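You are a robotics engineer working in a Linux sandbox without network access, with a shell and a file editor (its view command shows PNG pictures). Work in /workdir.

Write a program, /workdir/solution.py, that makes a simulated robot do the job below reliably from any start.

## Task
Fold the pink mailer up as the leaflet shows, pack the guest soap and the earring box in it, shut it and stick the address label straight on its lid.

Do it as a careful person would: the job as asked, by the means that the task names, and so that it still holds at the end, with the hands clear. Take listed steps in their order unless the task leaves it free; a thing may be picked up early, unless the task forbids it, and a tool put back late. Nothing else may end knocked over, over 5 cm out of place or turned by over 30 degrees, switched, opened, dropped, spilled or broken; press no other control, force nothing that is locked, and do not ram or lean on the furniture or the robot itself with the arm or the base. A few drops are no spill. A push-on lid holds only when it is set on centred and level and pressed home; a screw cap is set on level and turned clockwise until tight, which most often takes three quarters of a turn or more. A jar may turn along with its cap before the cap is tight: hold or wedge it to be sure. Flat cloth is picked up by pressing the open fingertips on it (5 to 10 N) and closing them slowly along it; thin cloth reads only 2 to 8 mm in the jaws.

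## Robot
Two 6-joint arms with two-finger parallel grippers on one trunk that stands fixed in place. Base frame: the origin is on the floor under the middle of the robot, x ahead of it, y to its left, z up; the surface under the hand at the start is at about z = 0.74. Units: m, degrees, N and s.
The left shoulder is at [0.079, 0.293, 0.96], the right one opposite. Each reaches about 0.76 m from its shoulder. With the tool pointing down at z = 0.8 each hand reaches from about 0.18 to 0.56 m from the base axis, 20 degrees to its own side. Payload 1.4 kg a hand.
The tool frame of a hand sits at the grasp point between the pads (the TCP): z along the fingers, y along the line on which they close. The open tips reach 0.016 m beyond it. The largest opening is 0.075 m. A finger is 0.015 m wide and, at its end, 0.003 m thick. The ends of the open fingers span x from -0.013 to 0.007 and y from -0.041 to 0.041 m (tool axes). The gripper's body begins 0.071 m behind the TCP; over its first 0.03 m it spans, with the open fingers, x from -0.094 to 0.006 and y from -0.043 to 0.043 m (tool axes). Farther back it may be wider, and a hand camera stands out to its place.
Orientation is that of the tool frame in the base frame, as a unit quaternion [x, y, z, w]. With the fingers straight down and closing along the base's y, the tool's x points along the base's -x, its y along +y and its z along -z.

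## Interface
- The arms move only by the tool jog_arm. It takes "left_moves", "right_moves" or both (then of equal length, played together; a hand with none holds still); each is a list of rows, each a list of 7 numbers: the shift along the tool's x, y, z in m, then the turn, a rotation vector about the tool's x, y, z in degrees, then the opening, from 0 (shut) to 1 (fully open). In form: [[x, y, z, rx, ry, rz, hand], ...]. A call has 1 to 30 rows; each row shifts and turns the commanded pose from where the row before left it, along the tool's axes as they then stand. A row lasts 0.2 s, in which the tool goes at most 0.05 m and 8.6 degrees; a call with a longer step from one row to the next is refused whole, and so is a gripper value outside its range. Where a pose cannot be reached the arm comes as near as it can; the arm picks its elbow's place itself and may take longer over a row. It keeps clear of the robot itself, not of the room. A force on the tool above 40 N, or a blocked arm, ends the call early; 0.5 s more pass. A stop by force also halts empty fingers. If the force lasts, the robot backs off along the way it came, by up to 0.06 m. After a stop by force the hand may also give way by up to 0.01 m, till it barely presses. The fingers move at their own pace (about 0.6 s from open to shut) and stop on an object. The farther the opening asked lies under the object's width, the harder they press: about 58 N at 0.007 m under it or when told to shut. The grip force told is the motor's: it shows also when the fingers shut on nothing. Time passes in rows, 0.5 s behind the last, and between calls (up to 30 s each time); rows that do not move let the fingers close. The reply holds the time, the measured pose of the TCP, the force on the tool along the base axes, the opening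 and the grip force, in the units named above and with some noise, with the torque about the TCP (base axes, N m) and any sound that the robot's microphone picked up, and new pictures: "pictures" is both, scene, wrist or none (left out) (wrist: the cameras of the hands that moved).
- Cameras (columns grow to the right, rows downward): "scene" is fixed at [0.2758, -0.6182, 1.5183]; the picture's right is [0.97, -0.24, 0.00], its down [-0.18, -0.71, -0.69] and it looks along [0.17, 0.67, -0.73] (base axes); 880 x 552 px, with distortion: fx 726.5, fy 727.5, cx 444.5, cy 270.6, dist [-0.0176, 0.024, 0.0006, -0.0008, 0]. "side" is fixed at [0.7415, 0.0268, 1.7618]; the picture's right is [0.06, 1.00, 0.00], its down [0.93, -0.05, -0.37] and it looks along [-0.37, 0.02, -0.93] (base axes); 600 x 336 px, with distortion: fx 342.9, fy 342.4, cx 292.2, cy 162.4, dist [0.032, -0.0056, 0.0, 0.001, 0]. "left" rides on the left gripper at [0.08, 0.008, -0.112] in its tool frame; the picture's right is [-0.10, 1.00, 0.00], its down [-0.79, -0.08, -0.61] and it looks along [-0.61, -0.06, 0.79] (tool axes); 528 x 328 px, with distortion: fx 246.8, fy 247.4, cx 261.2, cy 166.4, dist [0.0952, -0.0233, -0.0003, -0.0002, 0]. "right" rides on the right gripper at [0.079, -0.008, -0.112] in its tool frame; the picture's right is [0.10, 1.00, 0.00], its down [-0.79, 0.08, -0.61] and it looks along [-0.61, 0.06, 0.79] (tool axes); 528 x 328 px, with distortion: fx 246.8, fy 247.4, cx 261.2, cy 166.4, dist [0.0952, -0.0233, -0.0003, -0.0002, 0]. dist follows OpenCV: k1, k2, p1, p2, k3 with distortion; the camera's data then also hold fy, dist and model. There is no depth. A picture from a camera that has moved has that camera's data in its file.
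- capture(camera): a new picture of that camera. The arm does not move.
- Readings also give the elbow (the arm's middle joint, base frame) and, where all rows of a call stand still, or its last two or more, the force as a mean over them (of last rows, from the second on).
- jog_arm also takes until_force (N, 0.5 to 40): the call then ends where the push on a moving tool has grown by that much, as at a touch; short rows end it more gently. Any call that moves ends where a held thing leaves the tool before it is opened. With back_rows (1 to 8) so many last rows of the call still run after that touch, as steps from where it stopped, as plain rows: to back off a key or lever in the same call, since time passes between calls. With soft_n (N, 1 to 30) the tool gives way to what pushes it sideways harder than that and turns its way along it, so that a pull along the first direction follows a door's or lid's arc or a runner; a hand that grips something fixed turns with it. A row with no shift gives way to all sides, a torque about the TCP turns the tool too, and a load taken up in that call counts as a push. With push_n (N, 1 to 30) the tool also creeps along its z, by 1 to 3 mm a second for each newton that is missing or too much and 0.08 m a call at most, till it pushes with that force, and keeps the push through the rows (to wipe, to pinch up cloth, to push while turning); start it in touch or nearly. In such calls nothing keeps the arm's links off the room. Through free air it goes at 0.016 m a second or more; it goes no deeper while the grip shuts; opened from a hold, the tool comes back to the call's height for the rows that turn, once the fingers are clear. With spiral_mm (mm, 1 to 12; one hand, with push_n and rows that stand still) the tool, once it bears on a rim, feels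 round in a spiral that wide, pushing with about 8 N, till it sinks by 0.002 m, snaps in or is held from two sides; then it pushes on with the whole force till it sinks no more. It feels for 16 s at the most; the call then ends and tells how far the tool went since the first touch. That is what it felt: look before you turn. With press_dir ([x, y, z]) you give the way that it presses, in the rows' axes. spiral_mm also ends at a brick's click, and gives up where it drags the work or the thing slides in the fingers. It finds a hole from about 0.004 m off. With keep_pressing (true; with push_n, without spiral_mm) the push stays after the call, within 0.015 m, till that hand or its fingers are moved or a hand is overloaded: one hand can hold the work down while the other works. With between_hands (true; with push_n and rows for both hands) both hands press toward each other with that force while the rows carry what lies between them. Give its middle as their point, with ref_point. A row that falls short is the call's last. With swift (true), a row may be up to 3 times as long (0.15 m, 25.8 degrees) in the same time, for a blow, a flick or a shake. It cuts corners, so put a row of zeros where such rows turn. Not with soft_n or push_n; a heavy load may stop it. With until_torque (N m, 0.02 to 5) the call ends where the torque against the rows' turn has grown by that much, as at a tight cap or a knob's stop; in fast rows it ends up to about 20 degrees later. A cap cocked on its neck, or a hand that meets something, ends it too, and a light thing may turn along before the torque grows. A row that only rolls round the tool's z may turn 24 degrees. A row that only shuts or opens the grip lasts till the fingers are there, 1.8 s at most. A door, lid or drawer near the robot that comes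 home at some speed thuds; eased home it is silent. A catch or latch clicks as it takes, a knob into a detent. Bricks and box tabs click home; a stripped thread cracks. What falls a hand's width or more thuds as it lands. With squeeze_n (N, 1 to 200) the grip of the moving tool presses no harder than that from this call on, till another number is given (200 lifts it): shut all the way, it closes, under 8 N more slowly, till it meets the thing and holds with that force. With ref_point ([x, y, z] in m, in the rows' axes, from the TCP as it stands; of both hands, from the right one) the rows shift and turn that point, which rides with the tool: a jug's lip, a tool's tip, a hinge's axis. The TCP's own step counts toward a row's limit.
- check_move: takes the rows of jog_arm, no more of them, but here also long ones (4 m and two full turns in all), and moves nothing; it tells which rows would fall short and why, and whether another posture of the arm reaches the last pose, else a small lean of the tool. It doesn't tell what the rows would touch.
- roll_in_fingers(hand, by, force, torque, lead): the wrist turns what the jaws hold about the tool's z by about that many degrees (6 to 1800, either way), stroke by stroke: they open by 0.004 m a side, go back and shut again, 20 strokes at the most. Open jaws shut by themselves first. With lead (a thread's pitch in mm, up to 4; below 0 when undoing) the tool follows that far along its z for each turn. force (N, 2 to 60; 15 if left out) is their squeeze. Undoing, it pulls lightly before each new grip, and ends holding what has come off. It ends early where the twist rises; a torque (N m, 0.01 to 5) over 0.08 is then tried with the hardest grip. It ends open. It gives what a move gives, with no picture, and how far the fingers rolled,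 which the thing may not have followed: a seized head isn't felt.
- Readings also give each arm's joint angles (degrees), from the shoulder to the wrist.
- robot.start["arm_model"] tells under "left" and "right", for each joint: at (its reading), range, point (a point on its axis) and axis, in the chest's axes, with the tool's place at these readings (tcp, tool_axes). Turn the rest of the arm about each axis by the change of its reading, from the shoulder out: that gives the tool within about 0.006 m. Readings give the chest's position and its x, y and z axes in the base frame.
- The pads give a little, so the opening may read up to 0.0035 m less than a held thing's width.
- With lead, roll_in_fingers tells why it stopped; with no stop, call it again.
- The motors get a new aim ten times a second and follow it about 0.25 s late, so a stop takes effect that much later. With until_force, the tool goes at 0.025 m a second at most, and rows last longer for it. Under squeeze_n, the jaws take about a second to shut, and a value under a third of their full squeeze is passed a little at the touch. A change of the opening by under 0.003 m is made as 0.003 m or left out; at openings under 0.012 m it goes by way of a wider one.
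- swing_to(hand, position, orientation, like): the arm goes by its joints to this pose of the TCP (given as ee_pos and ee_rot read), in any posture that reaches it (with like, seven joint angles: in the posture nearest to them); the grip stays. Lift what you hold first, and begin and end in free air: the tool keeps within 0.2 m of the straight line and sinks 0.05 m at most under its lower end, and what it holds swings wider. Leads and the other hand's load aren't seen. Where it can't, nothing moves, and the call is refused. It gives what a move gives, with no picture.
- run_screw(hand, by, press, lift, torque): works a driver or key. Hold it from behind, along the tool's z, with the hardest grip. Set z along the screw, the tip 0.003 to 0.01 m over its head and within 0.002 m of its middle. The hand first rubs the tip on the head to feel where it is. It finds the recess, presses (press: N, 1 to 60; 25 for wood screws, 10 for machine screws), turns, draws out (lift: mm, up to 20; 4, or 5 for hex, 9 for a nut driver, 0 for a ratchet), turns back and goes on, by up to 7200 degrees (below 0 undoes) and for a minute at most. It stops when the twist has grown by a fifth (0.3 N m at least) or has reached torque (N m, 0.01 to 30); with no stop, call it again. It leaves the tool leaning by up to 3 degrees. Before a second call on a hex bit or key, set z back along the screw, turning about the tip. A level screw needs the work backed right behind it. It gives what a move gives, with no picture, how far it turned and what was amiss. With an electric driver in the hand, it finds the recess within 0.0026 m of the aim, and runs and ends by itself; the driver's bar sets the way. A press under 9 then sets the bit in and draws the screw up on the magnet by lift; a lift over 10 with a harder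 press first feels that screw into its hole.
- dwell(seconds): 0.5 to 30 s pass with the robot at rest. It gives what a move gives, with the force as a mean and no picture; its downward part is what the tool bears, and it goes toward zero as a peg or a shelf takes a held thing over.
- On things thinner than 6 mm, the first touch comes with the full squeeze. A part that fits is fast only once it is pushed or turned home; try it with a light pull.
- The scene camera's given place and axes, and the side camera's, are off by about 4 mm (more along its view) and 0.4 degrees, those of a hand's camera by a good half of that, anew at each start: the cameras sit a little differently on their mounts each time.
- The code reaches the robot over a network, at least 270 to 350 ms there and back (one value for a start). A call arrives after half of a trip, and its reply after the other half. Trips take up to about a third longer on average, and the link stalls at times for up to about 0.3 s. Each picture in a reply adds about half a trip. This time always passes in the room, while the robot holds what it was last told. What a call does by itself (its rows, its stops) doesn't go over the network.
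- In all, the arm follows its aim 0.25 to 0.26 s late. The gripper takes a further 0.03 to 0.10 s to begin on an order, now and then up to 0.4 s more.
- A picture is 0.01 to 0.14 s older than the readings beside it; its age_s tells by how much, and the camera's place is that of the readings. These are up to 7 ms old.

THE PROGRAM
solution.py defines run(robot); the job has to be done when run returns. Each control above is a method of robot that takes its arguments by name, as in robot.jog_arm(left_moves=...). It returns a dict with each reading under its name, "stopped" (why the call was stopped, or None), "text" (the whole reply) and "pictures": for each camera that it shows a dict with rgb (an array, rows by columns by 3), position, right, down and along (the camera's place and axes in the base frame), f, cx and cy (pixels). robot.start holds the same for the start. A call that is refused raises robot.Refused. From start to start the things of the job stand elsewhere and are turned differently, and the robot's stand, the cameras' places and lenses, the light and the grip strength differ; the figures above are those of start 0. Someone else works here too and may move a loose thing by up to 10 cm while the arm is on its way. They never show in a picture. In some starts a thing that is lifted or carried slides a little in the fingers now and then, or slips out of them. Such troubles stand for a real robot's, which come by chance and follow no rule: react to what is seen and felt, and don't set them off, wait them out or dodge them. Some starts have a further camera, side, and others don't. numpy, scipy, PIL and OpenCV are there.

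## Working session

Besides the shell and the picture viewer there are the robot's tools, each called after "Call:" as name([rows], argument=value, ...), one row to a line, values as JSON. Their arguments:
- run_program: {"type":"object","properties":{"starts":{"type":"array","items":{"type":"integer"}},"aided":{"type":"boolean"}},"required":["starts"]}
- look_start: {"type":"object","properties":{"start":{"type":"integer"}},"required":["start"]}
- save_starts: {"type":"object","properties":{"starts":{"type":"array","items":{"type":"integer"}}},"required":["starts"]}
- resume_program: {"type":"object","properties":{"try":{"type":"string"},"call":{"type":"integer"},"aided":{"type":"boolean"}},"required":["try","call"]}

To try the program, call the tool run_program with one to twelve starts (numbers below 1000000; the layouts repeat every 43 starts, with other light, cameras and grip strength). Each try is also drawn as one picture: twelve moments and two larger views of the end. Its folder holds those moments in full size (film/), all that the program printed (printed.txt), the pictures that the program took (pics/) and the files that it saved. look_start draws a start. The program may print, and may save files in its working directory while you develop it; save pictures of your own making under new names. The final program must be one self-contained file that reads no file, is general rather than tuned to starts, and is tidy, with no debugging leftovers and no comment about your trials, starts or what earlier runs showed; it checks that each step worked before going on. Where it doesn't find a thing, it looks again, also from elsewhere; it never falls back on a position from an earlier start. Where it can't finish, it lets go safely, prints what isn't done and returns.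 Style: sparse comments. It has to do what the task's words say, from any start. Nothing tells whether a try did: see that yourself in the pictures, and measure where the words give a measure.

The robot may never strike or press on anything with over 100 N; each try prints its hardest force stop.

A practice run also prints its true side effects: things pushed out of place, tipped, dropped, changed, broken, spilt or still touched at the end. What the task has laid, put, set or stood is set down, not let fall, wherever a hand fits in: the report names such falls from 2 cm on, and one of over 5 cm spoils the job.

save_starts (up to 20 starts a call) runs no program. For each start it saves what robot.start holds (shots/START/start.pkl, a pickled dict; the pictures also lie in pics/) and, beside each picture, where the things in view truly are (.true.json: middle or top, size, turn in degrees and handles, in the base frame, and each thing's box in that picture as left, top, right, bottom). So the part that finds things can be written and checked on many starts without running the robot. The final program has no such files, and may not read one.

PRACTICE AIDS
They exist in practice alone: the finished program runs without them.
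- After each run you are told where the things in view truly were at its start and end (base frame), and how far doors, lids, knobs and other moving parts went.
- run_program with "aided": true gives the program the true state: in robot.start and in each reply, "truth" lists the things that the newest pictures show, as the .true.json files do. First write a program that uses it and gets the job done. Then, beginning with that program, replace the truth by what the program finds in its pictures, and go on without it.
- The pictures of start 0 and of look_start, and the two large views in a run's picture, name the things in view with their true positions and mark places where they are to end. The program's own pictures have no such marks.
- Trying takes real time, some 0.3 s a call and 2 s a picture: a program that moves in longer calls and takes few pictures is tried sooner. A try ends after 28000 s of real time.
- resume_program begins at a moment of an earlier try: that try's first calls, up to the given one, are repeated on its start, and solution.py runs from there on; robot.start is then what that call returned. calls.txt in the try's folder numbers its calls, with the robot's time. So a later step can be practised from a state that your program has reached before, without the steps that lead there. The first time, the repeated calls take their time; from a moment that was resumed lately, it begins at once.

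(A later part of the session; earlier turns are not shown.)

```bash
cd /workdir && ls && cat dev/core.py
```

```text
dev
out
pics
runs
shots
solution.py
start0
import itertools
import re

import cv2
import numpy as np
from scipy.ndimage import grey_erosion, map_coordinates
from scipy.spatial.transform import Rotation

# Lengths are in mm and angles in degrees. The mailer's frame has its origin on the table under
# the middle of the base, X to the right and Y toward the lid.
HANDS = ("left", "right")
OTHER = {"left": "right", "right": "left"}
SIDE = {"left": -1, "right": 1}
TABLE = 740.0
X, Y, Z = np.eye(3)
OPEN = 75.0
CARD = 3.0


class Trouble(Exception):
    pass


class Unreachable(Trouble):
    pass


class Blocked(Trouble):
    pass


def vec(*v):
    return np.array(v, float)


def unit(v):
    return np.asarray(v, float) / np.linalg.norm(v)


def sin(a):
    return np.sin(np.radians(a))


def cos(a):
    return np.cos(np.radians(a))


def wrap(a, period=360.0):
    return (a + period / 2) % period - period / 2


def rot(v):
    return cv2.Rodrigues(np.radians(np.asarray(v, float)))[0]


def rotvec(R):
    return np.degrees(cv2.Rodrigues(R)[0].ravel())


def pose(p=(0, 0, 0), R=None):
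    T = np.eye(4)
    T[:3, 3] = p
    if R is not None:
        T[:3, :3] = R
    return T


def inv(T):
    return pose(-T[:3, :3].T @ T[:3, 3], T[:3, :3].T)


def at(T, P):
    return np.asarray(P, float) @ T[:3, :3].T + T[:3, 3]


def about(point, v):
    R = rot(v)
    return pose(point - R @ point, R)


def nudge(x):
    return pose(x[:3], rot(x[3:]))


def offset(T):
    return np.r_[T[:3, 3], rotvec(T[:3, :3])]


def blend(A, B, s):
    R = A[:3, :3] @ rot(s * rotvec(A[:3, :3].T @ B[:3, :3]))
    return pose(A[:3, 3] + s * (B[:3, 3] - A[:3, 3]), R)


def flat_pose(x, y, yaw):
    return pose((x, y, TABLE), rot((0, 0, yaw)))


def yaw_of(T):
    return np.degrees(np.arctan2(T[1, 0], T[0, 0]))


def carried(T):
    """Turns a small shift and turn in T's frame into the same motion in T's parent frame."""
    R = T[:3, :3]
    A = np.zeros((6, 6))
    A[:3, :3] = A[3:, 3:] = R
    A[:3, 3:] = np.cross(T[:3, 3], R.T).T * np.pi / 180
    return A


# ---------------------------------------------------------------- the blank

def make_panels():
    def mirrored(half):
        return half + [(-x, y) for x, y in half[::-1] if x]

    def strip(a, b, ya, yb):
        return [(a, -ya), (b, -yb), (b, yb), (a, ya)]

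    panels = {
        "base": (None, None, None, strip(-93.3, 93.3, 51.5, 51.5)),
        "front": ("base", (0, -51.5), -X, mirrored(
            [(0, -102), (7, -105), (10, -112), (90, -112), (90, -51.5)])),
        "back": ("base", (0, 51.5), X, mirrored([(90, 51.5), (90, 112.4)])),
        "lid": ("back", (0, 112.4), X, mirrored([(82.1, 112.4), (82.1, 212.1)])),
        "tuck": ("lid", (0, 212.1), X, mirrored([(79, 212.1), (79, 250), (74, 262), (62, 267)])),
    }
    ear = [(90, 54), (135, 54), (139, 58), (139, 94), (114, 109), (90, 110)]
    wing = [(82.1, 113), (100, 118), (120, 133), (135, 158), (135, 188), (82.1, 205)]
    for hand, s in SIDE.items():
        for name, parent, x, shape in (
                ("front ear", "front", 90, [(a, -b) for a, b in ear[::-1]]),
                ("back ear", "back", 90, ear),
                ("wing", "lid", 82.1, wing),
                ("wall", "base", 93.3, strip(93.3, 154.3, 52, 52)),
                ("top", hand + " wall", 154.3, strip(154.3, 161.1, 50, 50)),
                ("inner", hand + " top", 161.1, strip(161.1, 221, 48, 46))):
            panels[f"{hand} {name}"] = (parent, (s * x, 0), -s * Y, [(s * a, b) for a, b in shape[::s]])
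    return panels


PANELS = make_panels()


def panel_poses(angles):
    T = {}
    for name, (parent, point, axis, _) in PANELS.items():
        if parent is None:
            T[name] = np.eye(4)
        else:
            T[name] = T[parent] @ about(vec(*point, CARD / 2), axis * angles.get(name, 0.0))
    return T


def panel_rim(shape, step=4.0, trim=3.0):
    P = np.c_[shape, np.full(len(shape), CARD)]
    rim = []
    for a, b in zip(P, np.roll(P, -1, 0)):
        t = unit(b - a)
        rim += [(a + t * s, t, np.cross(t, Z)) for s in np.arange(trim, np.linalg.norm(b - a) - trim + 1, step)]
    return np.array(rim)


def blank_outline():
    shapes = [np.array(panel[3], np.float32) for panel in PANELS.values()]
    rim, owner = [], []
    for name, panel in PANELS.items():
        for point in panel_rim(panel[3]):
            if all(cv2.pointPolygonTest(s, tuple((point[0] + 5 * point[2])[:2]), False) < 0 for s in shapes):
                rim.append(point)
                owner.append(name)
    return np.array(rim), np.array(owner)


OUTLINE, OWNER = blank_outline()

# Silhouette of an open finger (tool frame): its outer edge, then the far edge of its inner face.
FINGER_EDGES = ([(7, 55.3, -38), (7, 49.3, -24), (7, 43.9, -10), (7, 41.7, 4), (7, 40.5, 10)],
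                [(-7.8, 37.5, 12), (-18.2, 37.5, 0), (-27, 37.5, -14), (-37.5, 37.5, -30)])
FINGER_END = (5.4, 38.7, 16)
TIP = vec(-1, 0, 16)


# ---------------------------------------------------------------- pictures

class View:
    def __init__(self, picture):
        self.rgb = np.ascontiguousarray(picture["rgb"])
        axes = np.stack([picture["right"], picture["down"], picture["along"]], 1)
        self.T = pose(1000 * np.asarray(picture["position"]), Rotation.from_matrix(axes).as_matrix())
        self.focal = vec(picture["f"], picture.get("fy", picture["f"]))
        self.centre = vec(picture["cx"], picture["cy"])
        self.dist = list(picture.get("dist", [0.0] * 5))
        self.log = np.log(cv2.GaussianBlur(self.rgb.astype(np.float32), (0, 0), 0.7) + 12)
        self.light = self.log.mean(2)
        self.pink = self.log[..., 2] - self.log[..., 1]
        self.red = self.log[..., 0] - self.log[..., 1]
        self.dark = np.percentile(self.light, 80) - 0.65

    def colour(self, kind):
        """A picture that is above zero where it shows that kind of thing."""
        if kind == "card":
            return np.minimum(self.pink + 0.1, self.red - 0.13)
        if kind == "paper":
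            return np.minimum(self.pink + 0.16, self.red + 0.15)
        if kind == "label":
            return np.minimum(self.pink + 0.14, 0.11 - abs(self.red))
        if kind == "earring box":
            return -0.2 - self.red
        wood = self.pink[::4, ::4][(self.pink[::4, ::4] < -0.17) & (self.light[::4, ::4] > self.dark)]
        return np.clip(np.median(np.r_[wood, -0.3]), -0.38, -0.24) - 0.13 - self.pink

    def pixels(self, P):
        """Projects points given in the camera's frame."""
        z = np.maximum(P[..., 2], 1e-3)
        x, y = P[..., 0] / z, P[..., 1] / z
        k1, k2, p1, p2, k3 = self.dist
        r2 = np.minimum(x * x + y * y, 2.2)
        g = 1 + r2 * (k1 + r2 * (k2 + r2 * k3))
        u = np.stack([x * g + 2 * p1 * x * y + p2 * (r2 + 2 * x * x),
                      y * g + 2 * p2 * x * y + p1 * (r2 + 2 * y * y)], -1)
        return np.clip(u * self.focal + self.centre, -1e4, 1e4)

    def project(self, P):
        return self.pixels(at(inv(self.T), P))

    def sample(self, image, u):
        return map_coordinates(image, [u[..., 1], u[..., 0]], order=1, cval=np.nan)

    def from_above(self, image, grid):
        u = self.project(grid).astype(np.float32)
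        return cv2.remap(image, u[..., 0], u[..., 1], cv2.INTER_LINEAR, borderValue=(np.nan,) * 4)

    def edges(self, T, rim, reach, fingers=False):
        """Seeks the edge across each rim point (place, tangent, outward). T leads to the camera's frame."""
        Q = at(T, rim[:, 0])
        u = self.pixels(Q)
        n = (self.pixels(at(T, rim[:, 0] + rim[:, 1])) - u)[:, ::-1] * (1, -1)
        n *= np.sign(((self.pixels(at(T, rim[:, 0] + rim[:, 2])) - u) * n).sum(1))[:, None]
        n /= np.linalg.norm(n, axis=1)[:, None] + 1e-9
        s = np.arange(-reach - 2, reach + 2.01, 0.5)
        line = u[:, None] + n[:, None] * s[:, None]
        light = self.sample(self.light, line)
        if fingers:
            level = np.exp(light)
            drop = (level[:, 8:] - level[:, :-8]) / 250 * (light[:, :-8] < self.dark)
        else:
            pink = self.sample(self.pink, line)
            drop = (pink[:, :-8] - pink[:, 8:]) * (np.minimum(light[:, :-8], light[:, 8:]) > self.dark)
        drop = np.nan_to_num(drop)
        peak = drop.max(1)
        near = abs(np.arange(drop.shape[1]) - drop.argmax(1)[:, None]) < 7
        w = np.clip(drop - 0.6 * peak[:, None], 0, None) * near
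        miss = w @ s[4:-4] / (w.sum(1) + 1e-9)
        slope = np.stack([((self.pixels(at(nudge(e * 0.05), Q)) - u) * n).sum(1) / 0.05 for e in np.eye(6)], 1)
        return miss, slope, (peak > 0.17) & (abs(miss) < reach - 0.6)

    def fit(self, T, rim, reaches, spread, fingers=False):
        """Refines T. Returns it, its information matrix in the camera's frame and the points that agree."""
        prior = np.diag(1 / np.asarray(spread, float) ** 2) if np.ndim(spread) == 1 else spread
        T0 = T
        for reach in reaches:
            miss, slope, found = self.edges(T, rim, reach, fingers)
            gone = offset(T @ inv(T0))
            x = np.zeros(6)
            for _ in range(6):
                w = found / (1 + ((miss - slope @ x) / max(reach / 5, 0.5)) ** 2) / max(reach / 4, 1) ** 2
                info = slope.T @ (slope * w[:, None])
                x = np.linalg.solve(info + prior, slope.T @ (w * miss) - prior @ gone)
            T = nudge(x) @ T
        return T, info, found & (abs(miss - slope @ x) < 1.2)


def finger_rim():
    rim = []
    for edge, outward in zip(FINGER_EDGES, (Y, -Y)):
        edge = np.array(edge, float)
        for a, b in zip(edge[:-1], edge[1:]):
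            rim += [(a + s * (b - a), unit(b - a), outward) for s in (0.2, 0.5, 0.8)]
    rim = np.array(rim + [(FINGER_END, Y, Z)] * 3)
    return np.concatenate([rim, rim * (1, -1, 1)])


FINGERS = finger_rim()


# ---------------------------------------------------------------- arms

class Arm:
    JOINTS = [0, 1, 3, 4, 5, 6]
    STIFFNESS = vec(270, 400, 300, 17, 14, 9)

    def __init__(self, model, chest):
        pick = lambda key: np.array(model[key], float)[self.JOINTS]
        self.home, self.limits = pick("at"), pick("range")
        self.points = at(chest, 1000 * pick("point"))
        self.axes = np.array([chest[:3, :3] @ unit(a) for a in pick("axis")])
        axes = Rotation.from_matrix(np.array(model["tool_axes"]).T).as_matrix()
        self.tool = chest @ pose(1000 * np.array(model["tcp"]), axes)
        self.error = np.zeros(6)
        self.mount = np.eye(4)

    def chain(self, q):
        T, points, axes = np.eye(4), [], []
        for p, a, turn in zip(self.points, self.axes, q - self.home):
            points.append(at(T, p))
            axes.append(T[:3, :3] @ a)
            T = T @ about(p, a * turn)
        return T @ self.tool, np.array(points), np.array(axes)

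    def forward(self, q):
        return self.chain(q)[0]

    def guess(self, T):
        wrist = at(T, (-43, 0, -167))[:2] - self.points[0, :2]
        heading = np.degrees(np.arctan2(wrist[1], wrist[0]))
        roll = wrap(np.degrees(np.arctan2(-T[1, 0], -T[0, 0])) - heading)
        sense = np.sign(self.axes[0, 2])
        return vec(sense * heading, 35, 80, 50, 90, -sense * np.clip(roll, -110, 110))

    def solve(self, T, near=None):
        for q in ([] if near is None else [near]) + [self.guess(T)]:
            for _ in range(30):
                C, points, axes = self.chain(q)
                e = np.r_[T[:3, 3] - C[:3, 3], 3 * rotvec(T[:3, :3] @ C[:3, :3].T)]
                if e @ e < 0.003:
                    return q
                J = np.c_[np.radians(np.cross(axes, C[:3, 3] - points)), 3 * axes].T
                dq = np.linalg.solve(J.T @ J + 0.002 * np.eye(6), J.T @ e)
                q = np.clip(q + dq * min(1, 25 / abs(dq).max()), self.limits[:, 0] - 6, self.limits[:, 1] + 6)
        raise Unreachable("a pose is out of reach")

    def joints_for(self, T, near=None, margin=0.5):
        """The joint readings at which the tool truly is at T."""
        q = self.solve(T, near) - self.error
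        if (q < self.limits[:, 0] + margin).any() or (q > self.limits[:, 1] - margin).any():
            raise Unreachable("a pose lies beyond a joint's range")
        return q

    def room(self, q):
        """How far the wrist, the gripper and its camera stay from the robot's own base."""
        T, points, _ = self.chain(q)
        parts = np.r_[points[3:], at(T, [(88, 0, -124), (-72, 24, -93), (-72, -24, -93)])]
        beyond = np.maximum(parts[:, [0, 2]] - (180, 863), 0)
        return (np.linalg.norm(beyond, axis=1) - (38, 36, 33, 20, 24, 24)).min()

    def hull(self, q):
        """Balls (centres, radii) that cover the hand and the forearm."""
        T, points, _ = self.chain(q)
        hand = np.array([(-1, 0, 12, 6), (-12, 0, -20, 18), (-18, 0, -55, 28), (-55, 0, -60, 24), (88, 0, -124, 20),
                         (40, 0, -124, 10), (-43, 0, -120, 33), *((x, y, -93, 24) for x in (-16, -72) for y in (-24, 24))])
        links = [a + s * (b - a) for a, b in zip(points[2:], points[3:]) for s in (0.25, 0.5, 0.75, 1)]
        return np.r_[at(T, hand[:, :3]), links], np.r_[hand[:, 3], [37] * len(links)]

    def strain(self, q, force, tip, moment):
        """How far the soft joints' aim has to lead for the tool's tip to exert that force and moment."""
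        T, points, axes = self.chain(q + self.error)
        return np.degrees((np.cross(axes, at(T, tip) - points) @ force / 1000 + axes @ moment) / self.STIFFNESS)

    def truly(self, q, reading):
        return self.forward(q + self.error) @ inv(self.forward(q)) @ reading


class Calibration:
    """Finds each arm's joint errors and camera seat from its pictures of the blank and of its own fingers."""

    def __init__(self, arms):
        self.arms = arms
        self.seat = {h: (np.diag([1 / 2.3 ** 2] * 3 + [1 / 0.3 ** 2] * 3), np.zeros(6)) for h in HANDS}
        self.sights, self.places, self.priors = [], [], []

    def new_place(self, M, spread):
        self.places.append(M)
        self.priors.append((M, 1 / np.asarray(spread, float) ** 2))

    def add_fingers(self, hand, view, reading):
        T0 = inv(view.T) @ reading
        T, info, good = view.fit(T0, FINGERS, (9, 5, 3), [2.3] * 3 + [0.3] * 3, fingers=True)
        if good.sum() > 20:
            H, b = self.seat[hand]
            self.seat[hand] = (H + info / 8, b + info / 8 @ offset(T0 @ inv(T)))

    def add(self, hand, q, given, T, info):
        floor = carried(pose((0, 0, 130)))
        floor = floor @ np.diag([0.6 ** 2] * 3 + [0.2 ** 2] * 3) @ floor.T
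        weight = np.linalg.inv(np.linalg.inv(info / 6 + 1e-6 * np.eye(6)) + floor)
        self.sights.append((hand, q, given, T, weight, len(self.places) - 1))

    def solve(self):
        size = 25 + 3 * len(self.places)
        for turn_no in range(4):
            H, b = np.zeros((size, size)), np.zeros(size)
            for k, hand in enumerate(HANDS):
                arm, (seat, pull) = self.arms[hand], self.seat[hand]
                joints, mount = slice(12 * k, 12 * k + 6), slice(12 * k + 6, 12 * k + 12)
                H[joints, joints] = np.diag(1 / vec(1, 2, 2.5, 3, 3, 3) ** 2)
                b[joints] = -H[joints, joints] @ arm.error
                H[mount, mount] = seat
                b[mount] = pull - seat @ offset(arm.mount)
            H[24, 24] = 1 / 1.5 ** 2
            b[24] = (TABLE - self.places[0][2, 3]) * H[24, 24]
            for i, (M, (M0, weight)) in enumerate(zip(self.places, self.priors)):
                place = slice(25 + 3 * i, 28 + 3 * i)
                H[place, place] = np.diag(weight)
                b[place] = weight * offset(inv(M) @ M0)[[0, 1, 5]]
            self.misfit = []
            for hand, q, given, T, weight, i in self.sights:
                arm, k = self.arms[hand], HANDS.index(hand)
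                C = arm.truly(q, given) @ arm.mount
                _, points, axes = arm.chain(q + arm.error)
                local = carried(inv(C))
                J = np.zeros((6, size))
                J[:, 12 * k:12 * k + 6] = local @ np.c_[np.radians(np.cross(points, axes)), axes].T
                J[:, 12 * k + 6:12 * k + 12] = np.eye(6)
                J[:, [25 + 3 * i, 26 + 3 * i, 27 + 3 * i, 24]] = -carried(inv(C) @ self.places[i])[:, [0, 1, 5, 2]]
                e = offset(inv(C) @ self.places[i] @ inv(T))
                self.misfit.append(e @ weight @ e)
                if turn_no > 1:
                    weight = weight / (1 + self.misfit[-1] / 25)
                H += J.T @ weight @ J
                b += J.T @ weight @ e
            x = np.linalg.solve(H, b)
            for k, hand in enumerate(HANDS):
                self.arms[hand].error = self.arms[hand].error + x[12 * k:12 * k + 6]
                self.arms[hand].mount = self.arms[hand].mount @ nudge(x[12 * k + 6:12 * k + 12])
            for i, (dx, dy, turn) in enumerate(x[25:].reshape(-1, 3)):
                self.places[i] = self.places[i] @ nudge(vec(dx, dy, x[24], 0, 0, turn))
        self.covariance = np.linalg.inv(H)
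        return self.places[-1]


def table_grid(centre, half, cell, height):
    x = np.arange(-half, half + cell / 2, cell)
    gx, gy = np.meshgrid(centre[0] + x, centre[1] + x)
    return np.stack([gx, gy, np.full_like(gx, TABLE + height)], -1)


def rectangle(x, y):
    return [(-x, -y), (x, -y), (x, y), (-x, y)]


def evidence(view, kind, grid):
    """Per cell of the grid: +1 on that colour, -1 on anything else that is lit, 0 where hidden or unseen."""
    image = np.where(view.light > view.dark, np.where(view.colour(kind) > 0, 1, -1), 0).astype(np.float32)
    return np.nan_to_num(view.from_above(image, grid))


def match(seen, grid, shapes, yaws, border=20):
    """The best score and pose of the shapes on a map of evidence."""
    cell = grid[0, 1, 0] - grid[0, 0, 0]
    half = int((max(np.linalg.norm(shape, axis=1).max() for shape in shapes) + border) / cell) + 1
    padded = np.pad(seen, half).astype(np.float32)
    best = (-np.inf,)
    for yaw in yaws:
        mask = np.zeros((2 * half + 1,) * 2, np.uint8)
        R = rot((0, 0, yaw))[:2, :2]
        for shape in shapes:
            cv2.fillPoly(mask, [np.round(16 * (np.array(shape) @ R.T / cell + half)).astype(np.int32)], 1, shift=4)
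        ring = cv2.dilate(mask, np.ones((int(2 * border / cell) | 1,) * 2, np.uint8))
        score = cv2.matchTemplate(padded, 2.0 * mask.astype(np.float32) - ring, cv2.TM_CCORR) / ring.sum()
        j, i = np.unravel_index(score.argmax(), score.shape)
        if score[j, i] > best[0]:
            best = (score[j, i], flat_pose(*grid[j, i, :2], yaw))
    return best


def match_blank(view, grid, yaws):
    return match(evidence(view, "card", grid), grid, [panel[3] for panel in PANELS.values()], yaws)


# ---------------------------------------------------------------- moving

def facing(point, body):
    """Tool axes with the fingers along point and the gripper's body, opposite its camera, toward body."""
    z = unit(point)
    x = unit(z * (z @ body) - body)
    return np.c_[x, np.cross(z, x), z]


def leaning(*tilts):
    """The fingers' direction: down, tilted by each (direction, angle)."""
    return unit(sum((np.asarray(d) * sin(a) / cos(a) for d, a in tilts), -Z))


def finger_tip(R, side, gap, x=-1.0):
    """The end of the inner face of the finger that lies toward side."""
    return vec(x, np.sign(R[:, 1] @ side) * gap / 2, 16)


def placed(M, p, R, tip=TIP):
    return M @ pose(np.asarray(p, float) - R @ tip, R)


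class Rig:
    def __init__(self, robot):
        self.robot = robot
        self.reply = robot.start
        axes = Rotation.from_matrix(np.array(self.reply["chest axes"]).T).as_matrix()
        chest = pose(1000 * np.array(self.reply["chest position"]), axes)
        self.arms = {h: Arm(self.reply["arm_model"][h], chest) for h in HANDS}
        self.aim = {h: self.reading(h) for h in HANDS}
        self.gap = {h: OPEN for h in HANDS}
        self.adrift = set()
        self.clicks = 0

    def reading(self, hand):
        return pose(1000 * np.array(self.reply[hand + "_ee_pos"]),
                    Rotation.from_quat(self.reply[hand + "_ee_rot"]).as_matrix())

    def joints(self, hand):
        return np.array(self.reply[hand + "_joint angles"], float)[Arm.JOINTS]

    def width(self, hand):
        return 1000 * self.reply[hand + "_width"]

    def tool(self, hand):
        return self.arms[hand].truly(self.joints(hand), self.reading(hand))

    def command(self, hand, T, force=(0, 0, 0), tip=TIP, moment=(0, 0, 0)):
        arm = self.arms[hand]
        q = arm.joints_for(T, self.joints(hand))
        lead = arm.strain(q, force, tip, moment)
        while abs(lead).max() > 0.5 and arm.room(q + lead) < 3:
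            lead *= 0.85
        return arm.forward(q + lead)

    def reaches(self, hand, *poses, room=5):
        arm = self.arms[hand]
        try:
            for T in poses:
                q = arm.joints_for(T, margin=3)
                arm.solve(pose(8 * unit(T[:3, 3] - arm.points[1])) @ T, q)
                if arm.room(q) < room:
                    return False
        except Unreachable:
            return False
        return True

    def balls(self, hand, T):
        return self.arms[hand].hull(self.arms[hand].joints_for(T))

    def apart(self, left, right):
        """The clearance between the arms with their tools at these poses."""
        (a, ra), (b, rb) = self.balls("left", left), self.balls("right", right)
        return (np.linalg.norm(a[:, None] - b, axis=2) - ra[:, None] - rb).min()

    def eased(self, hand, T, most=40):
        """T, with the fingers leaning away from or toward the shoulder as far as is needed to reach it."""
        tip = at(T, TIP)
        outward = unit((tip - self.arms[hand].points[0]) * (1, 1, 0))
        for lean in sorted(range(-most, most + 1, 4), key=lambda a: abs(a - 1)):
            leant = about(tip, np.cross(outward, Z) * lean) @ T
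            if self.reaches(hand, leant):
                return leant
        raise Unreachable("a place is out of reach")

    def play(self, paths, gaps=None, rest=0, pictures="none", **options):
        """Runs rows of commanded poses. Returns False if a held thing left the fingers on the way."""
        gaps = gaps or {}
        paths = {h: list(paths.get(h) or [self.aim[h]]) for h in HANDS if h in paths or h in gaps}
        count = max(len(p) for p in [*paths.values(), *map(np.atleast_1d, gaps.values())]) + rest
        pad = lambda items: list(items) + [items[-1]] * (count - len(items))
        paths = {h: pad(p) for h, p in paths.items()}
        gaps = {h: pad(np.atleast_1d(gaps.get(h, self.gap[h]))) for h in paths}
        done, kept = 0, True
        while done < count:
            part, rows = {}, {}
            for h, path in paths.items():
                part[h] = [self.aim[h]]
                for T in path[done:done + 30]:
                    d = offset(inv(part[h][-1]) @ T)
                    share = min(1, 49 / (np.linalg.norm(d[:3]) + 1e-9), 8.5 / (np.linalg.norm(d[3:]) + 1e-9))
                    part[h].append(part[h][-1] @ nudge(share * d))
                steps = [offset(inv(a) @ b) / (1000, 1000, 1000, 1, 1, 1) for a, b in zip(part[h], part[h][1:])]
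                rows[h + "_moves"] = [[*map(float, s), float(np.clip(g / OPEN, 0, 1))]
                                      for s, g in zip(steps, gaps[h][done:])]
            row = min(count - done, 30)
            self.reply = self.robot.jog_arm(**rows, pictures=pictures if done + row == count else "none", **options)
            self.clicks += "click" in str(self.reply.get("heard", ""))
            why = self.reply["stopped"] or "".join(str(v) for k, v in self.reply.items() if "out of reach" in k)
            named = re.search(r"row (\d+)", why)
            row = min(row, int(named.group(1))) if named else row
            done += row
            for h in paths:
                self.gap[h] = gaps[h][done - 1]
                self.aim[h] = self.reading(h) if why else part[h][row]
            if why:
                self.adrift |= set(HANDS)
                kept = False
                if "left the tool" not in why:
                    raise Blocked(why)
        return kept

    def settle(self):
        """After a stop the commanded pose is known only roughly; a swing in free air sets it anew."""
        for hand in sorted(self.adrift):
            T = self.aim[hand]
            try:
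                self.reply = self.robot.swing_to(
                    hand=hand, position=list(T[:3, 3] / 1000), like=list(self.reply[hand + "_joint angles"]),
                    orientation=list(Rotation.from_matrix(T[:3, :3]).as_quat()))
            except self.robot.Refused:
                continue
            self.adrift.discard(hand)

    def line(self, hand, commands, step=35.0, turn=8.0, start=None):
        path, last = [], self.aim[hand] if start is None else start
        for T in commands:
            d = offset(inv(last) @ T)
            n = max(1, int(np.ceil(max(np.linalg.norm(d[:3]) / step, np.linalg.norm(d[3:]) / turn) - 1e-6)))
            path += [blend(last, T, (i + 1) / n) for i in range(n)]
            last = T
        return path

    def route(self, hand, poses, step=35.0, turn=8.0, start=None):
        return self.line(hand, [self.command(hand, T) for T in poses], step, turn, start)

    def move(self, hand, poses, gap=None, step=35.0, **options):
        return self.play({hand: self.route(hand, poses, step)}, None if gap is None else {hand: gap}, **options)

    def swing(self, hand, T, start=None):
        """Rows to T on which the tool goes straight and the wrist rolls the way that its range allows."""
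        arm = self.arms[hand]
        start = self.aim[hand] if start is None else start
        a, b = arm.solve(start, self.joints(hand)), arm.joints_for(T)
        end = arm.forward(b)
        for n in range(1, 80):
            d = offset(inv(start) @ end)
            if n < max(np.linalg.norm(d[:3]) / 45, np.linalg.norm(d[3:]) / 8.3):
                continue
            path = [start] + [arm.forward(a + (b - a) * (i + 1) / n) for i in range(n)]
            for i, P in enumerate(path[1:]):
                P[2, 3] = max(P[2, 3], start[2, 3] + (end[2, 3] - start[2, 3]) * (i + 1) / n - 3)
            steps = np.array([offset(inv(p) @ q) for p, q in zip(path, path[1:])])
            if np.linalg.norm(steps[:, :3], axis=1).max() < 48 and np.linalg.norm(steps[:, 3:], axis=1).max() < 8.5:
                return path[1:]
        raise Unreachable("no way to a pose")

    def rise(self, hand, height, step=30.0):
        lack = height - at(self.tool(hand), TIP)[2]
        return self.route(hand, [self.eased(hand, pose(Z * lack) @ self.tool(hand))], step) if lack > 8 else []

    def cross(self, hand, T, height, step=30.0, start=None):
        """Rows across at a clear height and down to T."""
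        above = self.eased(hand, pose(Z * max(0, height - at(T, TIP)[2])) @ T)
        path = self.swing(hand, above, start)
        return path if np.allclose(above, T) else path + self.route(hand, [T], step, start=path[-1])

    def view(self, camera):
        picture = self.reply.get("pictures", {}).get(camera)
        return View(picture if picture is not None else self.robot.capture(camera=camera)["pictures"][camera])

    def look(self, camera):
        """A picture with its camera's true place."""
        view = self.view(camera)
        if camera in HANDS:
            view.T = self.camera(camera, view)
        return view

    def camera(self, hand, view):
        return self.arms[hand].truly(self.joints(hand), view.T) @ self.arms[hand].mount
```

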